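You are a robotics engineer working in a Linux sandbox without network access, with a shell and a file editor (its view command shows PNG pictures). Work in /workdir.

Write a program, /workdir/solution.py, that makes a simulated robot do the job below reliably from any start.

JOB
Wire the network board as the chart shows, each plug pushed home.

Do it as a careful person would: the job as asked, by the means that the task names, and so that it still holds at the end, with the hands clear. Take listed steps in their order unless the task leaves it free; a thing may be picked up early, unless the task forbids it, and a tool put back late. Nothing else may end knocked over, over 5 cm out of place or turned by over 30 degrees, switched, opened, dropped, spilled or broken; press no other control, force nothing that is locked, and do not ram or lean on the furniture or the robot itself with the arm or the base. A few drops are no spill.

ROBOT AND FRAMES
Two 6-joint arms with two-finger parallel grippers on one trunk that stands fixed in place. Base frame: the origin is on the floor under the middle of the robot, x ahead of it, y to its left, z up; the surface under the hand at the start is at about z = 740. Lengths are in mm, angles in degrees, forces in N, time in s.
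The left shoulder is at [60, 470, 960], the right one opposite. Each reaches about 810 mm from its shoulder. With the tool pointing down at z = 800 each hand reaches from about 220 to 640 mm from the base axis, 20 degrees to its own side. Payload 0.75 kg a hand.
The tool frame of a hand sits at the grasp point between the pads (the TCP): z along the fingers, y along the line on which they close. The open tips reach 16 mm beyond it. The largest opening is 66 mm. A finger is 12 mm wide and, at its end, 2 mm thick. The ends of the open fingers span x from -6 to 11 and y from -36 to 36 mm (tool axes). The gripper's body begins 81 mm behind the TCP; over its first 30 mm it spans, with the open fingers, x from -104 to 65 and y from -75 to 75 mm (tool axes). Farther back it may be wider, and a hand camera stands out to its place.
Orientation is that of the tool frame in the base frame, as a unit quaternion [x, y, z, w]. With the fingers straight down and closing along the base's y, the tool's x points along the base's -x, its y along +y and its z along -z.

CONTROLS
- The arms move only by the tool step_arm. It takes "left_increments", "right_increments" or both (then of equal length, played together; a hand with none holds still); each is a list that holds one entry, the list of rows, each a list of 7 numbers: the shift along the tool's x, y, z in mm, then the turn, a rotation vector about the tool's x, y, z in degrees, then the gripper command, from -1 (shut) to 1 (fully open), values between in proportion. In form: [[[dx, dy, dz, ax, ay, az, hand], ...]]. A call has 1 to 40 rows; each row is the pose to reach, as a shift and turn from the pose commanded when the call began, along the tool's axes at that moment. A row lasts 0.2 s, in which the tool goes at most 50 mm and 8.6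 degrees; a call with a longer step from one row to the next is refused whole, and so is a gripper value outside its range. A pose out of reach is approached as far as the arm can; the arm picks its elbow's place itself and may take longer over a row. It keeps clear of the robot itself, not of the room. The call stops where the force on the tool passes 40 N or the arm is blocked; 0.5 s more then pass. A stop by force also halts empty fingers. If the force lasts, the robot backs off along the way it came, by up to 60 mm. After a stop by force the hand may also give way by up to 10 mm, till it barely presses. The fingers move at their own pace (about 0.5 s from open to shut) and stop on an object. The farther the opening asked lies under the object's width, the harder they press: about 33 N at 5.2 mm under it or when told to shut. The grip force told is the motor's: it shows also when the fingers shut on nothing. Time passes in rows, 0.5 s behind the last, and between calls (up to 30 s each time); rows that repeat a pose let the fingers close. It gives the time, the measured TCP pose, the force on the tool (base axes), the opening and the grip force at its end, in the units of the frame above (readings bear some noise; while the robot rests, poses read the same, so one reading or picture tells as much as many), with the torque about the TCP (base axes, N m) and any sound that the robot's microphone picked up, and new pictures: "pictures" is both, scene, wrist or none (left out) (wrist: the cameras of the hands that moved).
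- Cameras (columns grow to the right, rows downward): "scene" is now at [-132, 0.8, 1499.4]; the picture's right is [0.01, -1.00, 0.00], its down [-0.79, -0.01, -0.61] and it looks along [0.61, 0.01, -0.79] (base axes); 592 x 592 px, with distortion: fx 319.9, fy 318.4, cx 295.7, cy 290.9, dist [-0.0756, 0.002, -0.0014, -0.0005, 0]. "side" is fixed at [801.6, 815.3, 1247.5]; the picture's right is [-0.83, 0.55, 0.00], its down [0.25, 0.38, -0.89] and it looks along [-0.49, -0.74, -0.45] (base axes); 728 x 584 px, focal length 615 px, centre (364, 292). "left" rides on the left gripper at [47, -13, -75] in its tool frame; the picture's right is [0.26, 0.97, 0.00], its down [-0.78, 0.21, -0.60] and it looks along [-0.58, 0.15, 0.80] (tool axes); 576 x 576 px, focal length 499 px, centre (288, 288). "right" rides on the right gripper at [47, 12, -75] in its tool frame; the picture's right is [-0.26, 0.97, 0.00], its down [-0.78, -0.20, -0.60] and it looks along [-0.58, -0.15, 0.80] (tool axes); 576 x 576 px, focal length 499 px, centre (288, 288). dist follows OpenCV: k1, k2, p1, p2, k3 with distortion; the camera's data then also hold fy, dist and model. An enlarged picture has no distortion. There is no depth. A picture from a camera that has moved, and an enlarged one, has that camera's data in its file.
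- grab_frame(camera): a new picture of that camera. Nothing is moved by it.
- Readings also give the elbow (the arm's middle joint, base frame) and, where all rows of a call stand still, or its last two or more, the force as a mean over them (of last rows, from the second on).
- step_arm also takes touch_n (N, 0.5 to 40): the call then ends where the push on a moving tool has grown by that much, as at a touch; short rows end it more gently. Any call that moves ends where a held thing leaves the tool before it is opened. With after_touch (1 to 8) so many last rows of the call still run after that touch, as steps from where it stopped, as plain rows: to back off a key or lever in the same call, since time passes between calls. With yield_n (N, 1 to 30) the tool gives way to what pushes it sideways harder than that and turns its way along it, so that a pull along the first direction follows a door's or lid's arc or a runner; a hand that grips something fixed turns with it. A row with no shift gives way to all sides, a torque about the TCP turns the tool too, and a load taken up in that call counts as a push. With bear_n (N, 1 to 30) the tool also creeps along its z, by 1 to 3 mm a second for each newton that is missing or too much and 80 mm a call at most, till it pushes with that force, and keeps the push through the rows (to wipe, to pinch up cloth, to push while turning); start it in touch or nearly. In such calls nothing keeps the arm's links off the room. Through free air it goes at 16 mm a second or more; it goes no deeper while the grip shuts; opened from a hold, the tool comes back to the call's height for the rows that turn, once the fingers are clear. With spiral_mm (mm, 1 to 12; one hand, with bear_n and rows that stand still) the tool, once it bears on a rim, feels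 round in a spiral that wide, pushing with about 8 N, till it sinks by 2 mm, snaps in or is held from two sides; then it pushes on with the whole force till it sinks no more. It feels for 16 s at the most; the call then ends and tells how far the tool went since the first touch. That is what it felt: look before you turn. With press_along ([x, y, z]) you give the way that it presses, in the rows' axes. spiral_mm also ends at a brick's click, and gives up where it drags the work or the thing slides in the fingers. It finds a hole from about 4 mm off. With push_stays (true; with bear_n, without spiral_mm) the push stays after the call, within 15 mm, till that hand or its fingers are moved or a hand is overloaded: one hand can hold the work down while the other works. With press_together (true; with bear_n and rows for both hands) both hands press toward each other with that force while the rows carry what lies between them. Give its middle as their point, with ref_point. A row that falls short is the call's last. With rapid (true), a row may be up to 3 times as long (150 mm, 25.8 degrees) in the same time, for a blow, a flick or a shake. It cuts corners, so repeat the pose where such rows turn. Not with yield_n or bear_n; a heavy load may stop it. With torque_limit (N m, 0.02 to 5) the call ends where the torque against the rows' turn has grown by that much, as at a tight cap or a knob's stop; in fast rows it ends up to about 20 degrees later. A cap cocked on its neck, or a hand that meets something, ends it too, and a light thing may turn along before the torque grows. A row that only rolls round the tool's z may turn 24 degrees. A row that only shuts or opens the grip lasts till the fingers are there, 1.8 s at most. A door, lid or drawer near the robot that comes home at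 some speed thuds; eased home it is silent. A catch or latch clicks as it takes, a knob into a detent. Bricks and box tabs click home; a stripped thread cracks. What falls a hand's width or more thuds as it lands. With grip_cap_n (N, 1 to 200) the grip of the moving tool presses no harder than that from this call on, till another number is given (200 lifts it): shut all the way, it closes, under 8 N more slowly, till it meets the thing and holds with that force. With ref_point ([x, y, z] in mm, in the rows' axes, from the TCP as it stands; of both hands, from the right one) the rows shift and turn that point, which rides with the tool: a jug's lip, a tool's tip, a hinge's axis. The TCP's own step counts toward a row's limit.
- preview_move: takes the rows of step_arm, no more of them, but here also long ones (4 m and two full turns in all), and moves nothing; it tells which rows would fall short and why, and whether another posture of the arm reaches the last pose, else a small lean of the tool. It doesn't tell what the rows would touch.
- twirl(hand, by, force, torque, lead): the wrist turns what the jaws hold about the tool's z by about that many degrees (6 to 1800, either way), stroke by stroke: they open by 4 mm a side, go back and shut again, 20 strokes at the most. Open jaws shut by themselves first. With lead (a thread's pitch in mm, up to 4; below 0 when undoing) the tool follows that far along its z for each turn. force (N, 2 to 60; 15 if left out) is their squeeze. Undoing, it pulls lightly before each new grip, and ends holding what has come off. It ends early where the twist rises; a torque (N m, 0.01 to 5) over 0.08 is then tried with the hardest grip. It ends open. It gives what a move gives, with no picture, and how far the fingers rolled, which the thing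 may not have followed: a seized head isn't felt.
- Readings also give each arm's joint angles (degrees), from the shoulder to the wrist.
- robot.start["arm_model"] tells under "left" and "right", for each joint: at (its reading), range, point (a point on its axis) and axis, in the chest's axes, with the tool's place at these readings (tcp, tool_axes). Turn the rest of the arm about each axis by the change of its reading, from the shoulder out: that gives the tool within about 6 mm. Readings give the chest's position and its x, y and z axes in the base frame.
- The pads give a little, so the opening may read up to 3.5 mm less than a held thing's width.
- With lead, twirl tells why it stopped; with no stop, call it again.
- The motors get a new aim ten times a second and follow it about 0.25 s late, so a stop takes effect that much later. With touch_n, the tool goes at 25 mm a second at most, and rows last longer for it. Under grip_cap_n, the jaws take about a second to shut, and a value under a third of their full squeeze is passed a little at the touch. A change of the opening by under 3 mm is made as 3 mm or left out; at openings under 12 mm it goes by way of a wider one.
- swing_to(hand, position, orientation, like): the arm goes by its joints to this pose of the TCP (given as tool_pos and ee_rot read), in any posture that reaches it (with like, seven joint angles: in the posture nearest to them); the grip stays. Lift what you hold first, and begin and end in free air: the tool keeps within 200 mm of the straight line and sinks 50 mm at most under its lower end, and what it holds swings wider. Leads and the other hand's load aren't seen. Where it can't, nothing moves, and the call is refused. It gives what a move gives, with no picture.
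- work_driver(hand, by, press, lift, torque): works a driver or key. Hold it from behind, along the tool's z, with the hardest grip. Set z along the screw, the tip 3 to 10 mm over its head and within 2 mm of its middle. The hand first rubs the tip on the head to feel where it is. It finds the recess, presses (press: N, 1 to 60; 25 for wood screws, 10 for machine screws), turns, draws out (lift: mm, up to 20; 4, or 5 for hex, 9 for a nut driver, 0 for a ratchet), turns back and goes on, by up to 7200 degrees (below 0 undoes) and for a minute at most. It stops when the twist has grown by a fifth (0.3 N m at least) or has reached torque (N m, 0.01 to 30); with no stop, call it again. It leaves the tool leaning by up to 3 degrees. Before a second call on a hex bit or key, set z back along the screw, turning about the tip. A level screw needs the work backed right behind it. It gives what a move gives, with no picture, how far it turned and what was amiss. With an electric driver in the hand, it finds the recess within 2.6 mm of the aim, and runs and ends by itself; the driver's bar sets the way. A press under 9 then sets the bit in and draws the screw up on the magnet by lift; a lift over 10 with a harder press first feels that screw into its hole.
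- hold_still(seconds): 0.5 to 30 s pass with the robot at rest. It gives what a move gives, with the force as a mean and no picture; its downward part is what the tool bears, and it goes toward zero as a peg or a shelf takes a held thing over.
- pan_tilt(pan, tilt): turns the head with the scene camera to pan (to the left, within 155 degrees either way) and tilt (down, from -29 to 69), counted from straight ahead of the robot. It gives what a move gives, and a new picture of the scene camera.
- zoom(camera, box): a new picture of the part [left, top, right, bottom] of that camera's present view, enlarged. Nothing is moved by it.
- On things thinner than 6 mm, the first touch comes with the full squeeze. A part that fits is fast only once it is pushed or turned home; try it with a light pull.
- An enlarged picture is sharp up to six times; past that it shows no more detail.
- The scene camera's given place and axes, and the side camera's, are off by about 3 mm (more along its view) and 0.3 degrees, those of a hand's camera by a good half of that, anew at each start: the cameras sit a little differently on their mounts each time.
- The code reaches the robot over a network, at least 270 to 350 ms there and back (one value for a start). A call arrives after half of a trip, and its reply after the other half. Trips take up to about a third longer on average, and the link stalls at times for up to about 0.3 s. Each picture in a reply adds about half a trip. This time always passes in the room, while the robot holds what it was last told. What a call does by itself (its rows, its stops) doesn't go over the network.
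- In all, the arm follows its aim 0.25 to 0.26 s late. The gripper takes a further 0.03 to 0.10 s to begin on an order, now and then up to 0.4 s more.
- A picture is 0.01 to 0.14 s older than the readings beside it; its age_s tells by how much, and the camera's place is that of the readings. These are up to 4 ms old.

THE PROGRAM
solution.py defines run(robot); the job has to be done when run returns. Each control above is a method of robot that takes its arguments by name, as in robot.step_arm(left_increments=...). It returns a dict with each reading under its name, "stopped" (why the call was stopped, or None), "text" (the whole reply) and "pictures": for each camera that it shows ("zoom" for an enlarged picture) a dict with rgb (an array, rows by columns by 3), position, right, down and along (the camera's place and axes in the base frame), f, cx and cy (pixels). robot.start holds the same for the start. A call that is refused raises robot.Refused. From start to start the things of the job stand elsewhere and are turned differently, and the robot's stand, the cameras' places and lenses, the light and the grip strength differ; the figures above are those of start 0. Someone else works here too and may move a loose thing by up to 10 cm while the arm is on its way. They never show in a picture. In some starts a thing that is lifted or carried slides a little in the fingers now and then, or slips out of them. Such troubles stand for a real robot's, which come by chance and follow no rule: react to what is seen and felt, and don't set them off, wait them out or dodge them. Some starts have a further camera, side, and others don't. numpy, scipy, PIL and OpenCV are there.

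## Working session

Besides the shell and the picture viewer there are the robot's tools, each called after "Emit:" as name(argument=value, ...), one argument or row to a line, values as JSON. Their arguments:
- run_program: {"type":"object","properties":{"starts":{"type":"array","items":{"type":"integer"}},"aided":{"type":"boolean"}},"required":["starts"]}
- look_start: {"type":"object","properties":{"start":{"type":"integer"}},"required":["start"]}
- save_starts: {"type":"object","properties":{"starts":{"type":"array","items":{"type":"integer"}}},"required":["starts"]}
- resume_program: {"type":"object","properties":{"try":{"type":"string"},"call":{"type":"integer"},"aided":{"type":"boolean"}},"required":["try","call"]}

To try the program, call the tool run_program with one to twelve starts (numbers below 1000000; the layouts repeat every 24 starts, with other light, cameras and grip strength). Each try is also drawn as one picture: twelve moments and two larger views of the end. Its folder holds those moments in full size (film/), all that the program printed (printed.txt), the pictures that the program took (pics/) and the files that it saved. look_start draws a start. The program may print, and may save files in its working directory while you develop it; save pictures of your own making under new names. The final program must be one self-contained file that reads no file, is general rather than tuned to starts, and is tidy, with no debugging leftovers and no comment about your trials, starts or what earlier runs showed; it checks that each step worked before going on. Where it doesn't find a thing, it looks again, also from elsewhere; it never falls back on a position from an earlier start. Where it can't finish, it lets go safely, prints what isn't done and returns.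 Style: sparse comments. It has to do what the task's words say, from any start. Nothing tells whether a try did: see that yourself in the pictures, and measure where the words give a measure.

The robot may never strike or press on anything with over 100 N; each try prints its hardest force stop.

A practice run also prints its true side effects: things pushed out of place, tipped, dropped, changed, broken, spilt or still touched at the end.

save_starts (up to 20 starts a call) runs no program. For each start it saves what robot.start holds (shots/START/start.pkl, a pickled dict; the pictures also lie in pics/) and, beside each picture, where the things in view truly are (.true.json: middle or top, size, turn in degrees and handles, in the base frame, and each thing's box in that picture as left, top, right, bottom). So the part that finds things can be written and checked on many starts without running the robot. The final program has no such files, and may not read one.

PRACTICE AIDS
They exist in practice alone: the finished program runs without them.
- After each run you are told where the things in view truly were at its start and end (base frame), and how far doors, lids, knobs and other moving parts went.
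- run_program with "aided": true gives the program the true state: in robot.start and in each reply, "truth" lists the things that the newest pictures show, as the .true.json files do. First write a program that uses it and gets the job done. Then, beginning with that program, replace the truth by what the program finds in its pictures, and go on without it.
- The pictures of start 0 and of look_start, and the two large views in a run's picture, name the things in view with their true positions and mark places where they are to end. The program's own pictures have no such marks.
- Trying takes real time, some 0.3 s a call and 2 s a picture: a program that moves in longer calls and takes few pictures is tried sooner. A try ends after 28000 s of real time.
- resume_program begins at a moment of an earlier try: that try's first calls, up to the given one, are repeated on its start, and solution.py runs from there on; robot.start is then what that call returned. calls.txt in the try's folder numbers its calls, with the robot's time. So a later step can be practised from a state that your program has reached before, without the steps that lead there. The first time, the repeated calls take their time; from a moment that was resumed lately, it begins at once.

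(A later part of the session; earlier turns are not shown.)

```bash
cd /workdir && wc -l src/*.py && cat src/f_survey.py
```

```text
  218 src/a_geom.py
  141 src/b_models.py
  315 src/c_arm.py
  115 src/d_plan.py
  412 src/e_skills.py
  317 src/f_survey.py
  365 src/g_job.py
 1883 total


# ---------------------------------------------------------------- looking over the table

CABLE_LENGTH = 440
MAP_CORNER, MAP_SIZE = np.array([100, -650]), (620, 1300)  # the top view has one pixel to the millimetre
MAP_POINTS = np.dstack([np.indices(MAP_SIZE).transpose(1, 2, 0) + MAP_CORNER, np.full(MAP_SIZE, TABLE_Z + 6)])
WORKING_AREA = (np.abs(MAP_POINTS[..., :2]) < (580, 520)).all(2)


def mirrored(side):
    return np.float32(side + [(x, -y) for x, y in side[::-1]])


# How the plugs look in the top view, round the middle of the body.
POWER_OUTLINE = mirrored([(20, 2.5), (13, 3), (12, 7), (-12, 7), (-13, 5.5), (-25, 3.2), (-70, 2.8)])
NETWORK_OUTLINE = mirrored([(15, 5), (12, 9.5), (-12, 9.5), (-15, 5.2), (-25, 3.5), (-70, 3.2)])


def scene_views(rig, pan, tilt):
    """Enlarged pictures of the head's camera that together show the table before the robot."""
    scene = View(rig.call("pan_tilt", pan=pan, tilt=tilt)["pictures"]["scene"])
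    corners = [(x, y, z) for x, z in ((205, TABLE_Z), (670, TABLE_Z + 40)) for y in (-590, 590)]
    pixels = scene.project(corners)
    (left, top), (right, bottom) = np.clip([pixels.min(0), pixels.max(0)], 0, len(scene.rgb) - 1).astype(int).tolist()
    side = bottom - top
    lefts = np.linspace(left, right - side, int(np.ceil((right - left) / (side - 12)))).astype(int).tolist()
    return [View(rig.call("zoom", camera="scene", box=[x, top, x + side, bottom])["pictures"]["zoom"]) for x in lefts]


def fit_board(views, place):
    fit = Fit(views, lambda *_: BOARD, lambda x: board_pose(place + x), [30, 30, 10], None, (12, 8, 6, 4, 3, 3))
    return place + fit.x, fit.support()


def find_board(views, *guesses):
    """Tries the board's edges at every place and heading; gives the best (x, y, heading) and its support."""
    edges = BOARD.only(slice(None, None, 3))
    spots = np.array([(x, y, 0) for x in range(360, 680, 7) for y in range(-200, 201, 7)])
    scores = {yaw: np.zeros(len(spots)) for yaw in range(-18, 19, 2)}
    for view in views:
        field = np.ascontiguousarray(gradients(view, 4).transpose(1, 2, 0))
        for yaw, score in scores.items():
            _, normal = edges.seen(view, inverse(view.pose) @ board_pose((510, 0, yaw)))
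            (a, b), either = normal.T, edges.sign == 0
            weights = np.stack([edges.sign * a, edges.sign * b, either * (a * a - b * b), either * 2 * a * b], 1)
            for point, weight in zip(carry(board_pose((0, 0, yaw)), edges.points), weights):
                score += sample(field, view.project(spots + point)) @ weight
    best = sorted(scores, key=lambda yaw: -scores[yaw].max())[:3]
    places = [*guesses, *(np.r_[spots[scores[yaw].argmax(), :2], yaw] for yaw in best)]
    return max((fit_board(views, place) for place in places), key=lambda fit: fit[1])


def sticks_out(views, plug):
    """How far a plug shows out of its socket."""
    view = min(views, key=lambda view: norm(view.project(plug.middle) - len(view.rgb) / 2))
    pose, field = plug.pose @ turn(x=90), gradients(view, 1.5)
    poses = [inverse(view.pose) @ pose @ shift(-out) for out in range(-2, 13)]
    return np.argmax([slide(view, field, plug.shape.edges(view, pose), pose, 1)[0] for pose in poses]) - 2


def top_view(views):
    """The table's colours, each from the view that has the spot nearest its middle, and whether any view shows it."""
    colours, best = np.ones(MAP_POINTS.shape, np.float32), np.zeros(MAP_SIZE, np.float32)
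    for view in views:
        pixels = view.project(MAP_POINTS)
        inside = sample(cv2.distanceTransform(np.uint8(view.free), cv2.DIST_L1, 3), pixels)
        if inside.any():
            rgb = sample(view.rgb, pixels)
            colours[inside > best] = rgb[inside > best] / np.percentile(rgb[inside > 0], 65, axis=0)
            best = np.maximum(best, inside)
    return colours, best > 0


def ramp(values, low, high):
    return np.clip((values - low) / (high - low), 0, 1)


def patch(xs, ys):
    return np.array([(x, y, 0) for x in xs for y in ys], float)


def on_map(layer, points):
    return sample(layer, (np.asarray(points)[..., :2] - MAP_CORNER)[..., ::-1])


def stroke(course, width):
    """A layer of the top view that marks a course."""
    pixels = np.int32(np.rint(np.asarray(course) - MAP_CORNER))[:, ::-1]
    return cv2.polylines(np.zeros(MAP_SIZE, np.float32), [np.ascontiguousarray(pixels)], False, 1, width)


def hide_blocks(view, pose, blocks):
    for block in blocks:
        corners = carry(pose, [(x, y, z) for x in block[:, 0] for y in block[:, 1] for z in block[:, 2]])
        outline = cv2.convexHull(np.float32(view.project(np.maximum(corners, (100, -900, TABLE_Z)))))
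        view.hide(outline[:, 0])


class Chart:
    """A top view of the table: how much each spot looks like a lead of each colour, and which spots are seen."""

    def __init__(self, head_views, hand_views=()):
        self.eye = head_views[0].pose[:3, 3]
        (colours, shown), (close, shown_close) = top_view(head_views), top_view(hand_views)
        taken = shown_close & (cv2.erode(np.uint8(shown), np.ones((81, 1))) == 0) & (MAP_POINTS[..., 0] < 300)
        colours[taken], shown = close[taken], shown | taken
        self.colours = colours  #D
        table = cv2.resize(cv2.medianBlur(np.uint8(np.minimum(160 * colours[::4, ::4], 255)), 25), MAP_SIZE[::-1])
        dim = np.uint8(~shown | (colours.max(2) < 0.42))
        self.seen = np.float32(shown & (cv2.dilate(cv2.erode(dim, np.ones((25, 25))), np.ones((29, 29))) == 0))
        red, green, blue = ratio = ((160 * colours + 4) / (np.float32(table) + 4)).transpose(2, 0, 1)
        scale = ratio.max(0) + 0.15
        self.layers = {"blue": ramp(np.minimum(blue - red, 2 * (blue - green)) / scale, 0.2, 0.4),
                       "yellow": ramp((np.minimum(red, green) - blue) / scale, 0.25, 0.45),
                       "green": ramp((green - np.maximum(red, blue)) / scale, 0.08, 0.18)}
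        coloured = cv2.dilate(np.max(list(self.layers.values()), 0), np.ones((3, 3)))
        self.layers["black"] = ramp(ratio.max(0), 0.65, 0.42) * ramp((red - blue) / scale, 0.25, 0.1) * (1 - coloured)
        for layer in self.layers.values():
            layer *= self.seen
        self.clutter = np.maximum(coloured, self.layers["black"] * (1 - cv2.dilate(coloured, np.ones((15, 15)))))
        self.open = cv2.erode(self.seen, np.ones((71, 71)))

    def covered(self, colour):
        """Where a lead of this colour could lie without showing."""
        others = [layer for name, layer in self.layers.items() if name not in (colour, "black")]
        return cv2.dilate(np.max(others + [1 - self.seen], 0), np.ones((3, 3)))

    def apparent(self, point):
        """Where a point above the table shows in the top view."""
        return (self.eye + (point - self.eye) * (MAP_POINTS[0, 0, 2] - self.eye[2]) / (point[2] - self.eye[2]))[:2]

    def true_pose(self, plug):
        """A network plug is found by its lit top, which shows beyond where the plug lies."""
        top = plug.middle + (0, 0, 5 * (plug.shape is NETWORK))
        return shift(*top[:2] - self.apparent(top)) @ plug.pose

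    def lies_under(self, plug, colour):
        """Whether a network lead of this colour crosses over the plug's cable."""
        course = np.linspace(plug.cable[:-1], plug.cable[1:], 8, endpoint=False).reshape(-1, 2)
        return colour != "black" and (on_map(self.layers[colour] - self.layers[plug.colour], course) > 0.5).sum() > 3

    def meets(self, plug, colour):
        """Whether a lead of this colour comes close to the plug's cable."""
        return (on_map(cv2.dilate(self.layers[colour] * self.clutter, np.ones((33, 33))), plug.cable) > 0.7).sum() > 1

    def shows_cable(self, plug):
        """Whether the cable behind this plug shows, as far as it is not covered."""
        layer = cv2.dilate(np.maximum(self.layers[plug.colour], self.covered(plug.colour)), np.ones((11, 11)))
        return np.mean([on_map(layer, self.apparent(carry(plug.pose, (-back, 0, -2)))) for back in range(32, 52, 3)]) > 0.5

    def crowding(self, pose, inner):
        """How much lies where fingers would come down, on each side of a thing that reaches out to inner."""
        sides = np.outer((1, -1), np.arange(inner, inner + 9, 2))
        return np.array([on_map(self.clutter, carry(pose, patch(range(-9, 10, 3), side))).mean() for side in sides])


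class Plug:
    """One end of a lead: loose on the table, or seated in a socket. `cable` is its cable's course in the top view."""

    def __init__(self, colour, pose, likeness=1.0, socket=None):
        self.colour, self.pose, self.likeness, self.socket = colour, pose, likeness, socket
        self.shape = POWER if colour == "black" else NETWORK
        self.cable = np.zeros((0, 2))

    @property
    def middle(self):
        return carry(self.pose, (-self.shape.body / 2, 0, 0))

    @property
    def yaw(self):
        return heading(self.pose[:3, 0])

    def matches(self, other):
        return norm(self.middle - other.middle) < 10 and abs(wrap(self.yaw - other.yaw)) < 25


def find_plugs(chart, colour, refuted):
    """What looks like a loose plug of this colour and has not proved to be none, likeliest first."""
    shape, outline = (POWER, POWER_OUTLINE) if colour == "black" else (NETWORK, NETWORK_OUTLINE)
    filled = cv2.morphologyEx(chart.layers[colour], cv2.MORPH_CLOSE, np.ones((3, 3)))
    spots = np.argwhere((cv2.blur(filled, (11, 11)) > 0.68) & WORKING_AREA) + MAP_CORNER
    maybe = np.maximum(filled, 0.4 * chart.covered(colour))
    points = patch(range(-46, 33, 2), range(-16, 17, 2))
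    depth = np.array([cv2.pointPolygonTest(outline, point[:2].tolist(), True) for point in points])
    points, depth = points[depth > -8], depth[depth > -8]
    weights = np.clip(depth / 2, -0.6, 1) / np.clip(depth / 2, 0, 1).sum()
    yaws = np.arange(0, 360, 5)
    lopsided = weights[:, None] * (1 + 0.6 * np.outer(np.sign(points[:, 1]) * (depth < 0), (1, -1)))  # for a neighbour
    scores = np.array([(on_map(maybe, spots[:, None] + carry(turn(z=yaw), points)[:, :2]) @ lopsided).max(1) for yaw in yaws])
    for plug in refuted:
        scores[np.ix_(abs(wrap(yaws - plug.yaw)) < 40, norm(spots - plug.middle[:2]) < 10)] = 0
    plugs = []
    while scores.size and scores.max() > 0.42:
        way, spot = np.unravel_index(scores.argmax(), scores.shape)
        pose = shift(*spots[spot], TABLE_Z + shape.height / 2) @ turn(z=yaws[way]) @ shift(shape.body / 2)
        runs_on = max(on_map(filled, carry(pose @ turn(z=yaw), patch(range(12, 40, 2), [side]))).mean()
                      for yaw in range(-30, 31, 6) for side in (-3, 0, 3))
        plugs.append(Plug(colour, pose, scores.max() - 0.25 * runs_on ** 2))
        scores[:, cKDTree(carry(pose, patch(range(-36, -3, 4), [0]))[:, :2]).query(spots)[0] < 9] = 0
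    return sorted((plug for plug in plugs if plug.likeness > 0.35), key=lambda plug: -plug.likeness)


class Trace:
    """A beam search along everything that may be the cable behind a plug, favouring smooth courses."""
    STEP = 8

    def __init__(self, chart, plug, ridge, length=1.2 * CABLE_LENGTH):
        self.start, self.yaw = self.origin(chart, plug), plug.yaw
        states = np.array([[*self.start, plug.yaw + 180, 0, 0, 0]])  # x, y, heading, bend, cost, parent
        self.steps = [states]
        for _ in range(int(length / self.STEP)):
            parent = np.arange(len(states)).repeat(9)
            x, y, yaw, bent, cost, _ = states[parent].T
            bend = 0.7 * bent + np.tile([-26, -15, -8, -3, 0, 3, 8, 15, 26], len(states))
            step = self.STEP * np.stack([np.cos(np.radians(yaw + bend)), np.sin(np.radians(yaw + bend))], 1)
            at = np.stack([x, y], 1) + step
            cost += 1.5 * (2 - on_map(ridge, at) - on_map(ridge, at - step / 2)) + (bend / 45) ** 2 + ((bend - bent) / 20) ** 2
            states = np.c_[at, yaw + bend, bend, cost, parent][np.argsort(cost)]
            hidden = on_map(chart.seen, states) < 0.5
            states = np.r_[self.thin(states[~hidden], (2.5, 2.5, 8))[:400], self.thin(states[hidden], (9, 9, 25))[:700]]
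            self.steps.append(states)

    @staticmethod
    def origin(chart, plug):
        return chart.apparent(carry(plug.pose, (-plug.shape.tail, 0, 0)))

    @staticmethod
    def thin(states, cell):
        return states[np.sort(np.unique(np.rint(states[:, :3] / cell) @ (1e6, 1e3, 1), return_index=True)[1])]

    def best(self, ending):
        """The cost and course of the best cable of about the right length; ending(states) rates where it ends."""
        costs = [states[:, 4] + ending(states) + ((count * self.STEP - CABLE_LENGTH) / 18) ** 2
                 for count, states in enumerate(self.steps)]
        last = int(np.argmin([cost.min() for cost in costs]))
        index, course = costs[last].argmin(), []
        for states in self.steps[last::-1]:
            course.append(states[index, :2])
            index = int(states[index, 5])
        return costs[last].min(), np.array(course[::-1])

    def arrival(self, states):
        return (norm(states[:, :2] - self.start) / 6) ** 2 + (wrap(states[:, 2] - self.yaw) / 25) ** 2


def shared_steps(course, other):
    """For how many steps two courses run together, beyond what a crossing accounts for."""
    between = np.r_[other, (other[1:] + other[:-1]) / 2]
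    return max(0, (cKDTree(between).query(course)[0] < 3.5).sum() - 3) if len(course) and len(other) else 0


def best_choice(options, count, needed):
    """The cheapest set of at most count options (cost, plugs, course) that share no plug and hold the needed ones."""
    best = 1e3 * len(needed), []
    for index, option in enumerate(options if count else []):
        cost, plugs, course = option
        rest = [(other_cost + 2 * shared_steps(course, other_course), others, other_course)
                for other_cost, others, other_course in options[index + 1:] if count > 1 and not set(others) & set(plugs)]
        more, chosen = best_choice(rest, count - 1, needed - set(plugs))
        if cost + more < best[0]:
            best = cost + more, [option] + chosen
    return best


def rate_leads(chart, plugs, ridge, earlier):
    """Every plug alone and every pair as (cost, plugs, course); the earlier leads weigh in."""
    traces = {plug: Trace(chart, plug, ridge) for plug in plugs}
    known = {plug: index for plug in plugs for index, lead in enumerate(earlier) if any(map(plug.matches, lead))}
    for index, plug in enumerate(plugs):
        untraced = 66 if plug.shape is POWER else 45
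        in_the_open = chart.open * (30 - 25 * cv2.dilate(chart.covered(plug.colour), np.ones((31, 31))))
        cost, plug.cable = traces[plug].best(partial(on_map, in_the_open))
        yield np.clip(cost, 12, 30) - 60 * plug.likeness, [plug], plug.cable
        for other in [other for other in plugs[index + 1:] if other.socket is None]:
            cost, course = traces[plug].best(traces[other].arrival)
            along, beside, _ = carry(inverse(plug.pose), other.pose[:3, 3])
            twins = abs(along) < 10 and abs(beside) < 52 and abs(wrap(plug.yaw - other.yaw)) < 18
            memory = 0 if {plug, other} - set(known) else -8 if known[plug] == known[other] else 25
            yield (min(cost, untraced) - 60 * (plug.likeness + other.likeness) - 6 * twins + memory,
                   [plug, other], course if cost < untraced else course[:0])


def find_leads(chart, colour, count, finished, seated, earlier, refuted):
    """Up to count unfinished leads of a colour, each as its one or two known plugs, a seated one first.
    The finished leads, then the clearest, claim their cable before the others are traced."""
    out_of_sight = ndimage.distance_transform_edt(1 - chart.seen) * np.where(MAP_POINTS[..., 0] < 300, 1, 4)
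    unseen = (0.88 - 0.25 * chart.seen) * chart.covered(colour) * ramp(out_of_sight, 200, 30)
    ridge = np.float32(np.maximum(ramp(cv2.GaussianBlur(chart.layers[colour], (0, 0), 1.5), 0, 0.85), unseen))
    ends = seated + [plug for lead in finished for plug in lead]
    for plug in ends:
        ridge -= 4 * stroke([chart.apparent(plug.middle)] * 2, 26)
    loose = [plug for plug in find_plugs(chart, colour, refuted)
             if all(norm(plug.middle[:2] - Trace.origin(chart, end)) > 16 for end in ends)]
    plugs, leads = seated + loose[:2 * count + 2], []

    def claim(course):
        ridge[...] *= 1 - 0.45 * stroke(course, 6) * chart.seen
        for plug in plugs:
            if plug.likeness < 0.65 and (norm(course - plug.middle[:2]) < 8).any():
                plug.likeness -= 0.25

    for one, other in finished:
        claim(Trace(chart, one, ridge).best(Trace(chart, other, ridge, 0).arrival)[1])
    while len(leads) < count:
        options = [option for option in rate_leads(chart, plugs, ridge, earlier) if option[0] < 0]
        chosen = best_choice(sorted(options, key=lambda option: option[0]), count - len(leads), set(seated) & set(plugs))[1]
        if not chosen:
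            break
        _, lead, course = chosen[0]
        lead[0].cost = _ + 60 * sum(p.likeness for p in lead)  #D
        plugs = [plug for plug in plugs if plug not in lead]
        leads.append(lead)
        if len(course):
            lead[-1].cable, lead[0].cable = course[::-1], course
            claim(course)
    return leads
```

```bash
cd /workdir && cat src/g_job.py
```

```text
# ---------------------------------------------------------------- the job

SOCKET_NAMES = ("modem 9 V", "modem LAN", "router WAN", "router 12 V", "router LAN 1", "router LAN 2",
                "battery 9 V", "battery 12 V", "battery 5 V", "drive LAN", "drive 5 V", "hub LAN")
# The wiring chart: each lead's colour with its left and right socket, and a rank that keeps loose plugs uncovered.
WIRES = {("black", 0, 6): 0, ("black", 3, 7): 16, ("black", 8, 10): 32,
         ("green", 5, 11): 50, ("yellow", 4, 9): 55, ("blue", 1, 2): 100}
HEAD_ANGLES = ((0, 52), (0, 52), (5, 56), (-5, 47))
Step = namedtuple("Step", "cost wire name plug action")


def opening_cost(plug, socket, lead, left, right):
    """How ill it suits to begin a lead with this plug and socket. The right-hand plug goes first, or the lead wraps
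    round itself. A network lead that has to cross the table is made fast in its nearer socket before it does."""
    apart = lead[-1].middle - lead[0].middle
    ahead = lead[0].pose[:3, 0] + lead[-1].pose[:3, 0] if abs(apart[1]) < 150 else (1, 0, 0)
    left_hand = (np.cross(ahead, apart)[2] < 0) == (plug is lead[0])
    if plug.shape is NETWORK and SOCKET_Y[right] < 0 and min(end.middle[1] for end in lead) > 0:
        return 10 * left_hand + 30 * (socket == right)
    return 3 * (socket == left) + 7 * (left_hand != (socket == left))


def resting_place(chart, arm, grip, taker, yaw, tether, length=CABLE_LENGTH):
    """The tool's pose for laying a plug down clear of the leads, heading about yaw, well within the taker's reach."""
    board = arm.rig.board
    poses = np.array([shift(x, y, TABLE_Z + 7) @ turn(z=yaw + more)
                      for x in range(260, 480, 12) for y in range(-330, 331, 15) for more in (-40, -20, 0, 20, 40)])
    at, ahead = poses[:, :3, 3], poses[:, :3, 0]
    room = ndimage.distance_transform_edt((chart.clutter < 0.5) & (chart.seen > 0.5)).astype(np.float32)
    room = np.min([on_map(room, at - back * ahead) for back in (-5, 12, 30)], 0)
    cost = (6 * ramp(room, 35, 5) + 8 * ramp(taker.spare(poses @ hold(POWER, 30)), 120, -120)
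            + np.abs(wrap(heading(ahead.T) - yaw)) / 30 + 2 * ramp(carry(inverse(board), at)[:, 0], -130, -70))
    near_edge = ramp((at - 100 * ahead)[:, 0], 280, 180) + ramp(at[:, 0], 310, 260)
    if tether is None:
        cost += 3 * near_edge + 3 * ramp((at - 250 * ahead)[:, 0], 260, 140)
    else:
        cost += near_edge + 30 * ramp(norm((poses @ grip)[:, :3, 3] - tether.middle), length - 100, length + 50)
    tools = (poses @ grip)[np.argsort(cost)]
    for tool in tools[arm.spare(tools) > 15][:300]:
        if clearance(tool, PICK_OPENING, arm.rig) > 8 and is_handy(arm, tool):
            log('rest at', ypr(tool @ inverse(grip)))  #D
            return tool
    raise Setback("there is no place to lay the plug down")


def drawing_place(arm, pose, grip, trailing, tether, length):
    """The tool's pose to which a cable, gripped at this pose, is drawn to bring the plug that trails into the open."""
    spots = carry(arm.rig.board @ shift(z=8), patch((-90, -115, -140), range(-400, 401, 20)))
    back = unit((pose[:3, 3] - spots) * (1, 1, 0))
    cost = np.abs((spots + trailing * back)[:, 0] - 330) + 0.1 * np.abs(spots[:, 1] - 150 * arm.outward)
    if tether is not None:
        cost += 5 * np.maximum(0, norm(spots - tether.middle) + 50 - length)
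    for index in np.argsort(cost):
        tool = shift(*spots[index]) @ turn(z=heading(back[index])) @ grip
        if clearance(tool, PICK_OPENING, arm.rig) > 8 and is_handy(arm, tool):
            log('draw to', ypr(tool @ inverse(grip)), trailing, length)  #D
            return tool
    raise Setback("there is no place to draw the cable to")


def is_handy(arm, tool):
    return can_reach(arm, tool, shift(z=75) @ tool) and abs(arm.posture(tool)[4]) > STRAIGHT + 3


class Job:
    def __init__(self, robot):
        self.rig = Rig(robot)
        self.place = self.chart = self.wire = None
        self.leads, self.refuted, self.seated = [], [], {}
        self.entered, self.snapped, self.caught, self.freed, self.ready = set(), set(), set(), set(), set()
        self.tries = Counter()

    def calibrate(self, arm):
        """Learns the camera's mount and the joints' offsets from three looks at the board."""
        rig, sound = self.rig, []
        arm.set_grip(66)
        for x, y, z, yaw, pitch in ((-100, 200, 110, 0, 25), (-100, 270, 110, -30, 25), (-70, 130, 80, 5, 35)):
            tool = rig.board @ shift(x, y * arm.outward, z) @ aim(yaw * arm.outward, pitch)
            if can_reach(arm, tool):
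                arm.travel(tool, look=True, rest=1)
                if sound or arm.find_mount():
                    sound.append(rig.sight_board(arm, arm.view(rig.now["pictures"][arm.side]), 80).support() > 0.45)
        log('calibrate', arm.side, sound, arm.offsets, rig.state[12:])  #D
        park(arm)
        if sum(sound) < 2:
            raise Setback(f"the {arm.side} hand's camera does not see the board")
        self.ready.add(arm)

    def track_board(self, views):
        place, support = find_board(views, *([] if self.place is None else [self.place]))
        log('board seen', place, support, self.rig.state[12:])  #D
        if support < (0.4 if self.place is None or norm(place - self.place) > 40 else 0.28):
            raise Setback("the board is not seen")
        if self.place is None:
            self.rig.state[12:] = self.place = place
        elif (np.abs(place - self.place) > (3, 3, 0.5)).any():
            self.rig.state[12:] += place - self.place
            self.rig.cover[12:, 12:] += np.diag([9, 9, 0.3])
            self.place = place

    def hand_views(self):
        """Looks with the hands' cameras at the strip of table that the robot hides from its head."""
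        views = []
        for arm in self.rig.arms:
            arm.set_grip(66)
            for y in (480, 310, 140):
                tool = shift(290, y * arm.outward, 920) @ aim(-105 * arm.outward, -10)
                if can_reach(arm, tool):
                    views.append(arm.travel(tool, look=True, rest=1))
            park(arm)
        return views

    def survey(self, attempt=0):
        """Finds the board, checks the seated plugs and pairs up the loose ones; later attempts look from elsewhere."""
        rig = self.rig
        views = scene_views(rig, *HEAD_ANGLES[attempt % len(HEAD_ANGLES)])
        self.track_board(views)
        for arm in rig.arms:
            if arm not in self.ready:
                self.calibrate(arm)
        for view in views:
            view.pose = shift(*rig.state[12:14] - self.place[:2]) @ view.pose
        ends = [Plug(colour, socket_pose(rig.board, socket), socket=socket)
                for colour, *sockets in WIRES for socket in sockets if socket in self.entered]
        proud = {plug.socket: sticks_out(views, plug) for plug in ends if rig.pops}
        close = self.hand_views() if attempt else []
        for view in views + close:
            for pose, blocks in ((shift(5), PLATE), (rig.board, BOARD_BLOCKS), (rig.board @ shift(25), BASKET)):
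                hide_blocks(view, pose, blocks)
        self.chart = chart = Chart(views, close)
        self.seated = {plug.socket: plug for plug in ends if chart.shows_cable(plug)}
        if rig.pops and self.snapped:
            self.snapped.remove(max(self.snapped, key=lambda socket: proud[socket] if socket in self.seated else 99))
        rig.filled, rig.pops = list(self.seated), 0
        leads = []
        for colour in chart.layers:
            wires = [self.ends(wire) for wire in WIRES if wire[0] == colour]
            finished, begun = [ends for ends in wires if len(ends) == 2], [ends[0] for ends in wires if len(ends) == 1]
            if len(finished) < len(wires):
                leads += find_leads(chart, colour, len(wires) - len(finished), finished, begun, self.leads, self.refuted)
        self.leads = leads
        debug_survey(self)  #D

    def ends(self, wire):
        return [self.seated[socket] for socket in wire[1:] if socket in self.seated]

    def open_wires(self):
        return [wire for wire in WIRES if not set(wire[1:]) <= self.snapped & set(self.seated)]

    def take(self, plug, arm, pitch, lean):
        crowded = self.chart.crowding(plug.pose @ shift(-13), plug.shape.height / 2 + 5).mean() > 0.12
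        opening = PICK_OPENING if not crowded and abs(lean) < 10 else 15 if plug.shape is POWER else 23
        return pick(arm, plug.shape, self.chart.true_pose(plug), pitch, lean, opening)

    def is_under(self, lead):
        return any(self.chart.lies_under(lead[0], colour) for colour, *_ in self.open_wires())

    def free(self, plug, arm, tether):
        """A network lead begins under the finished ones and would wrap round them if carried straight across.
        It is drawn out by its first plug; if it is linked to another or would slide over the table's edge,
        it is pulled straight by its second. A loose lead goes forward before it is turned, to stay on the table."""
        if plug.shape is POWER:
            return
        (x, y, _), lead = plug.middle, next(lead for lead in self.leads if plug in lead)
        spots = [] if tether else [(max(x, foremost(self.rig)), y, TABLE_Z + 115)]
        covered = plug.colour not in self.freed and any(self.chart.meets(plug, end.colour) for end in self.seated.values())
        safe = len(lead) == 2 and not self.is_under(lead) and min(carry(end.pose, (150, 0, 0))[0] for end in lead) > 230
        if covered and arm is self.rig.left and tether:
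            spots = [tether.middle + (-130, 370, up) for up in (170, 110)]
        elif covered and arm is self.rig.left and safe:
            spots[:0] = [(ahead, min(y + 140, 500), TABLE_Z + up) for up in (280, 240, 200) for ahead in (420, 470)]
        log('free', covered, safe, spots[:1])  #D
        hoist(arm, spots)
        if tether or safe or not covered:
            self.freed.add(plug.colour)

    def plug_in(self, plug, socket, mate, arm, pitches, pitch, lean):
        load = self.take(plug, arm, pitch, lean)
        self.free(plug, arm, self.seated.get(mate))
        way, ahead = (np.sign(socket - mate), 345) if mate in self.seated else (1, foremost(self.rig))
        for _ in range(2):
            if plug.shape is NETWORK and not (load.upright and min(pitches) - 4 < load.pitch < max(pitches) + 4):
                load = regrip(load, pitches[0], way, ahead)
        if not load.upright:
            raise Setback("the plug could not be turned upright")
        self.push(socket, partial(insert, load, socket))
        plug.pose = socket_pose(self.rig.board, socket)

    def push(self, socket, action):
        """Runs an action that leaves a plug in the socket, and notes whether it was heard to snap home."""
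        snaps = self.rig.snaps
        self.snapped.discard(socket)
        try:
            action()
            self.entered.add(socket)
        except Missing:
            self.entered.discard(socket)
            raise
        finally:
            if self.rig.snaps > snaps:
                self.snapped.add(socket)
                self.entered.add(socket)
                self.rig.snags = 0

    def tow(self, plug, arm, pitch, lean, taker, tether, behind):
        """Moves a plug, held by its body or just behind it, to where the arm that is to push it in can take it."""
        yaw = np.clip(plug.yaw, -70, 70) if taker is arm or plug.shape is NETWORK else 75 * taker.outward
        grip = shift(-behind) @ hold(plug.shape, pitch)
        tool = resting_place(self.chart, arm, shift(z=plug.shape.height / 2 - 7) @ grip, taker, yaw, tether)
        if behind:
            grasp(arm, plug.shape, self.chart.true_pose(plug), pitch, lean, 13, behind)
            lift_cable(arm)
        else:
            self.take(plug, arm, pitch, lean)
        self.free(plug, arm, tether)
        put_down(arm, tool)
        plug.pose = tool @ inverse(grip)

    def drag(self, colour, course, taker, tether):
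        """Draws a plug that cannot be gripped into the open by its cable; the course begins at that plug."""
        for index in range(2, len(course) - 15):
            yaw = heading(course[index - 1] - course[index + 1])
            pose = shift(*course[index], TABLE_Z + 7) @ turn(z=yaw)
            shown = on_map(self.chart.layers[colour], course[index - 1:index + 2]).min()
            if shown < 0.5 or self.chart.crowding(pose, 9).mean() > 0.05:
                continue
            trailing, length = 25 + index * Trace.STEP, (len(course) - index) * Trace.STEP
            for arm, flip, pitch in product((taker, taker.other), (0, 180), (10, 30)):
                grip = aim(flip, pitch) @ inverse(FINGERTIP)
                tool = pose @ shift(z=-7) @ grip
                descent = [shift(z=up) @ tool for up in range(0, 101, 25)]
                if all(clearance(at, PICK_OPENING, self.rig) > 8 and can_reach(arm, at)
                       and abs(arm.posture(at)[4]) > STRAIGHT for at in descent):
                    if trailing > 90:
                        goal = drawing_place(arm, pose, grip, trailing, tether, length)
                    else:
                        yaw -= np.clip(yaw - np.clip(yaw, -70, 70), -90, 90)
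                        goal = resting_place(self.chart, arm, shift(-trailing, 0, -4) @ grip, taker, yaw, tether, length)
                    take_cable(arm, colour, pose @ shift(z=-7), grip)
                    if tether and trailing > 90:
                        hoist(arm, [tether.middle + (back, 0, np.clip(length - 80, 60, 170)) for back in (-70, -120)])
                    return put_down(arm, goal)
        raise Setback("the cable offers no free place to grip")

    def let_go(self):
        """Empties both hands, laying down a plug that is held, and takes them out of the way."""
        for arm in sorted(self.rig.arms, key=lambda arm: arm.load is not None):
            load, arm.load = arm.load, None
            if arm.holding and arm.pose[2, 3] > TABLE_Z + 30 and (load or arm.taken_at is not None):
                if load:
                    arm.glide(load.tool(load.pose @ shift(-20)), afresh=True)
                    grip = hold(load.shape, np.clip(load.pitch, -30, 45))
                    tool = resting_place(self.chart, arm, grip, arm, 70, next(iter(self.ends(self.wire)), None))
                else:
                    tool, arm.taken_at = shift(z=3) @ arm.taken_at, None
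                put_down(arm, tool)
            if arm.grip == -1:
                arm.jaws(PICK_OPENING)
            if hands_apart(arm.pose, arm.other.pose) < 60:
                arm.glide(arm.pose @ shift(z=-60), pace=15, afresh=True)
            arm.taken_at = None
            park(arm)

    def moves(self, plug, socket, mate, tether):
        """The ways (cost, name, action) to bring this plug nearer to its socket."""
        pushers, moves = find_pushers(self.rig, socket), []
        if not pushers:
            return []
        taker = next(iter(pushers))
        crowd = 20 * self.chart.crowding(plug.pose @ shift(-13), plug.shape.height / 2 + 6).mean()
        for arm, pitches in pushers.items():
            for cost, *grip in grips(arm, plug.shape, plug.pose, pitches if plug.shape is POWER else REGRIP_PITCHES)[:1]:
                moves.append((crowd + cost / 4 + (arm is not taker), f"plug in {arm.side}",
                              partial(self.plug_in, plug, socket, mate, arm, pitches, *grip)))
        detour = 6 if moves else 0
        if plug.shape is NETWORK and tether is None and abs(SOCKET_Y[socket]) > abs(SOCKET_Y[mate]) and moves:
            return []  # the inner end goes first, or the cable would not reach to where the hands meet
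        behind = plug.shape.tail - 10
        by_cable = 6 + np.sort(self.chart.crowding(plug.pose @ shift(-plug.shape.tail), 7)) @ (25, 2.5)
        for arm, (name, back, dear) in product(self.rig.arms, (("tow", 0, detour + crowd), ("pull", behind, by_cable))):
            for cost, *grip in grips(arm, plug.shape, plug.pose @ shift(-back), TOW_PITCHES)[:1]:
                moves.append((dear + cost / 4, name, partial(self.tow, plug, arm, *grip, taker, tether, back)))
        return moves + [(-6 if socket in self.caught else 9, "drag", partial(self.drag, plug.colour, plug.cable, taker, tether))]

    def steps(self, wire):
        """All that could be done next for this wire."""
        colour, left, right = wire
        ends = self.ends(wire)
        leads = [lead for lead in self.leads if lead[0].colour == colour]
        rank = -8 if ends or wire == self.wire else WIRES[wire]
        if colour != "black" and any(map(self.is_under, leads)):  # linked leads are both made fast before either crosses
            rank = 80 - 10 * (wire == self.wire) if ends else rank + 10
        for end in ends:
            for arm, pitches in find_pushers(self.rig, end.socket).items() if end.socket not in self.snapped else ():
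                action = partial(push_again, arm, end.shape, end.socket, pitches[0])
                yield Step(-14, wire, (end.socket, f"push {arm.side}"), None, partial(self.push, end.socket, action))
        tether = ends[0] if ends else None
        if len(ends) == 2 or (not ends and any(lead[0].socket is not None for lead in leads)):
            return
        leads = [lead for lead in leads if tether in (None, lead[0])]
        farthest = max((plug.middle[0] for lead in leads if len(lead) == 2 for plug in lead), default=0)
        for lead in leads:
            base = rank + (abs(farthest - max(plug.middle[0] for plug in lead)) / 8 if farthest else 0)
            for plug, socket in product(lead, (left, right)):
                if plug is tether or socket in self.seated:
                    continue
                order = 0 if tether else opening_cost(plug, socket, lead, left, right)
                for cost, name, action in self.moves(plug, socket, left + right - socket, tether):
                    yield Step(base + order + cost, wire, (socket, name), plug, action)
            if lead == [tether]:
                socket = left + right - tether.socket
                for taker in list(find_pushers(self.rig, socket))[:1]:
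                    action = partial(self.drag, colour, tether.cable[::-1], taker, tether)
                    yield Step(rank + 6, wire, (socket, "drag"), None, action)
        if self.tries[left, "look"] < 3:
            yield Step(rank + (18 if farthest else 3), wire, (left, "look"), None, None)

    def work(self):
        """Surveys the table and takes the cheapest step, over and over; what has been tried grows dearer."""
        attempt = 0
        for _ in range(70):
            step = None
            try:
                self.let_go()
                self.survey(attempt)
                steps = [step for wire in self.open_wires() for step in self.steps(wire)]
                if not steps:
                    return
                step = min(steps, key=lambda step: step.cost + 3.5 * self.tries[step.name])
                log('=====', *step.name, step.cost, self.tries[step.name], step.plug and ypr(step.plug.pose)[[0, 1, 3]].round(), step.action and [getattr(a, 'side', a) for a in step.action.args if isinstance(a, (int, Arm))])  #D
                self.wire = step.wire
                self.tries[step.name] += 1
                attempt = 0 if step.action else self.tries[step.name]
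                if step.action:
                    self.caught.discard(step.name[0])
                    step.action()
                    self.tries[step.wire[1], "look"] = 0
                if attempt != 1:
                    self.refuted = []
            except Setback as setback:
                print(f"trying again: {setback}")
                if step is None:
                    attempt += 1
                elif isinstance(setback, Snag):
                    self.caught.add(step.name[0])
                    self.rig.left.load = self.rig.right.load = None
                elif isinstance(setback, Missing) and step.plug:
                    self.refuted.append(step.plug)
                log('SETBACK', setback)  #D
                self.tries['all'] += 1  #D
                if self.tries['all'] > 9 or REC.t > 3300: return  #D


def run(robot):
    job = Job(robot)
    job.work()
    try:
        job.let_go()
    except Setback as setback:
        print(f"the hands could not be cleared: {setback}")
    for colour, left, right in job.open_wires():
        print(f"not done: the {colour} lead from {SOCKET_NAMES[left]} to {SOCKET_NAMES[right]}")
    print(f"{len(job.snapped & set(job.seated))} of {len(SOCKET_NAMES)} plugs are home")
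```

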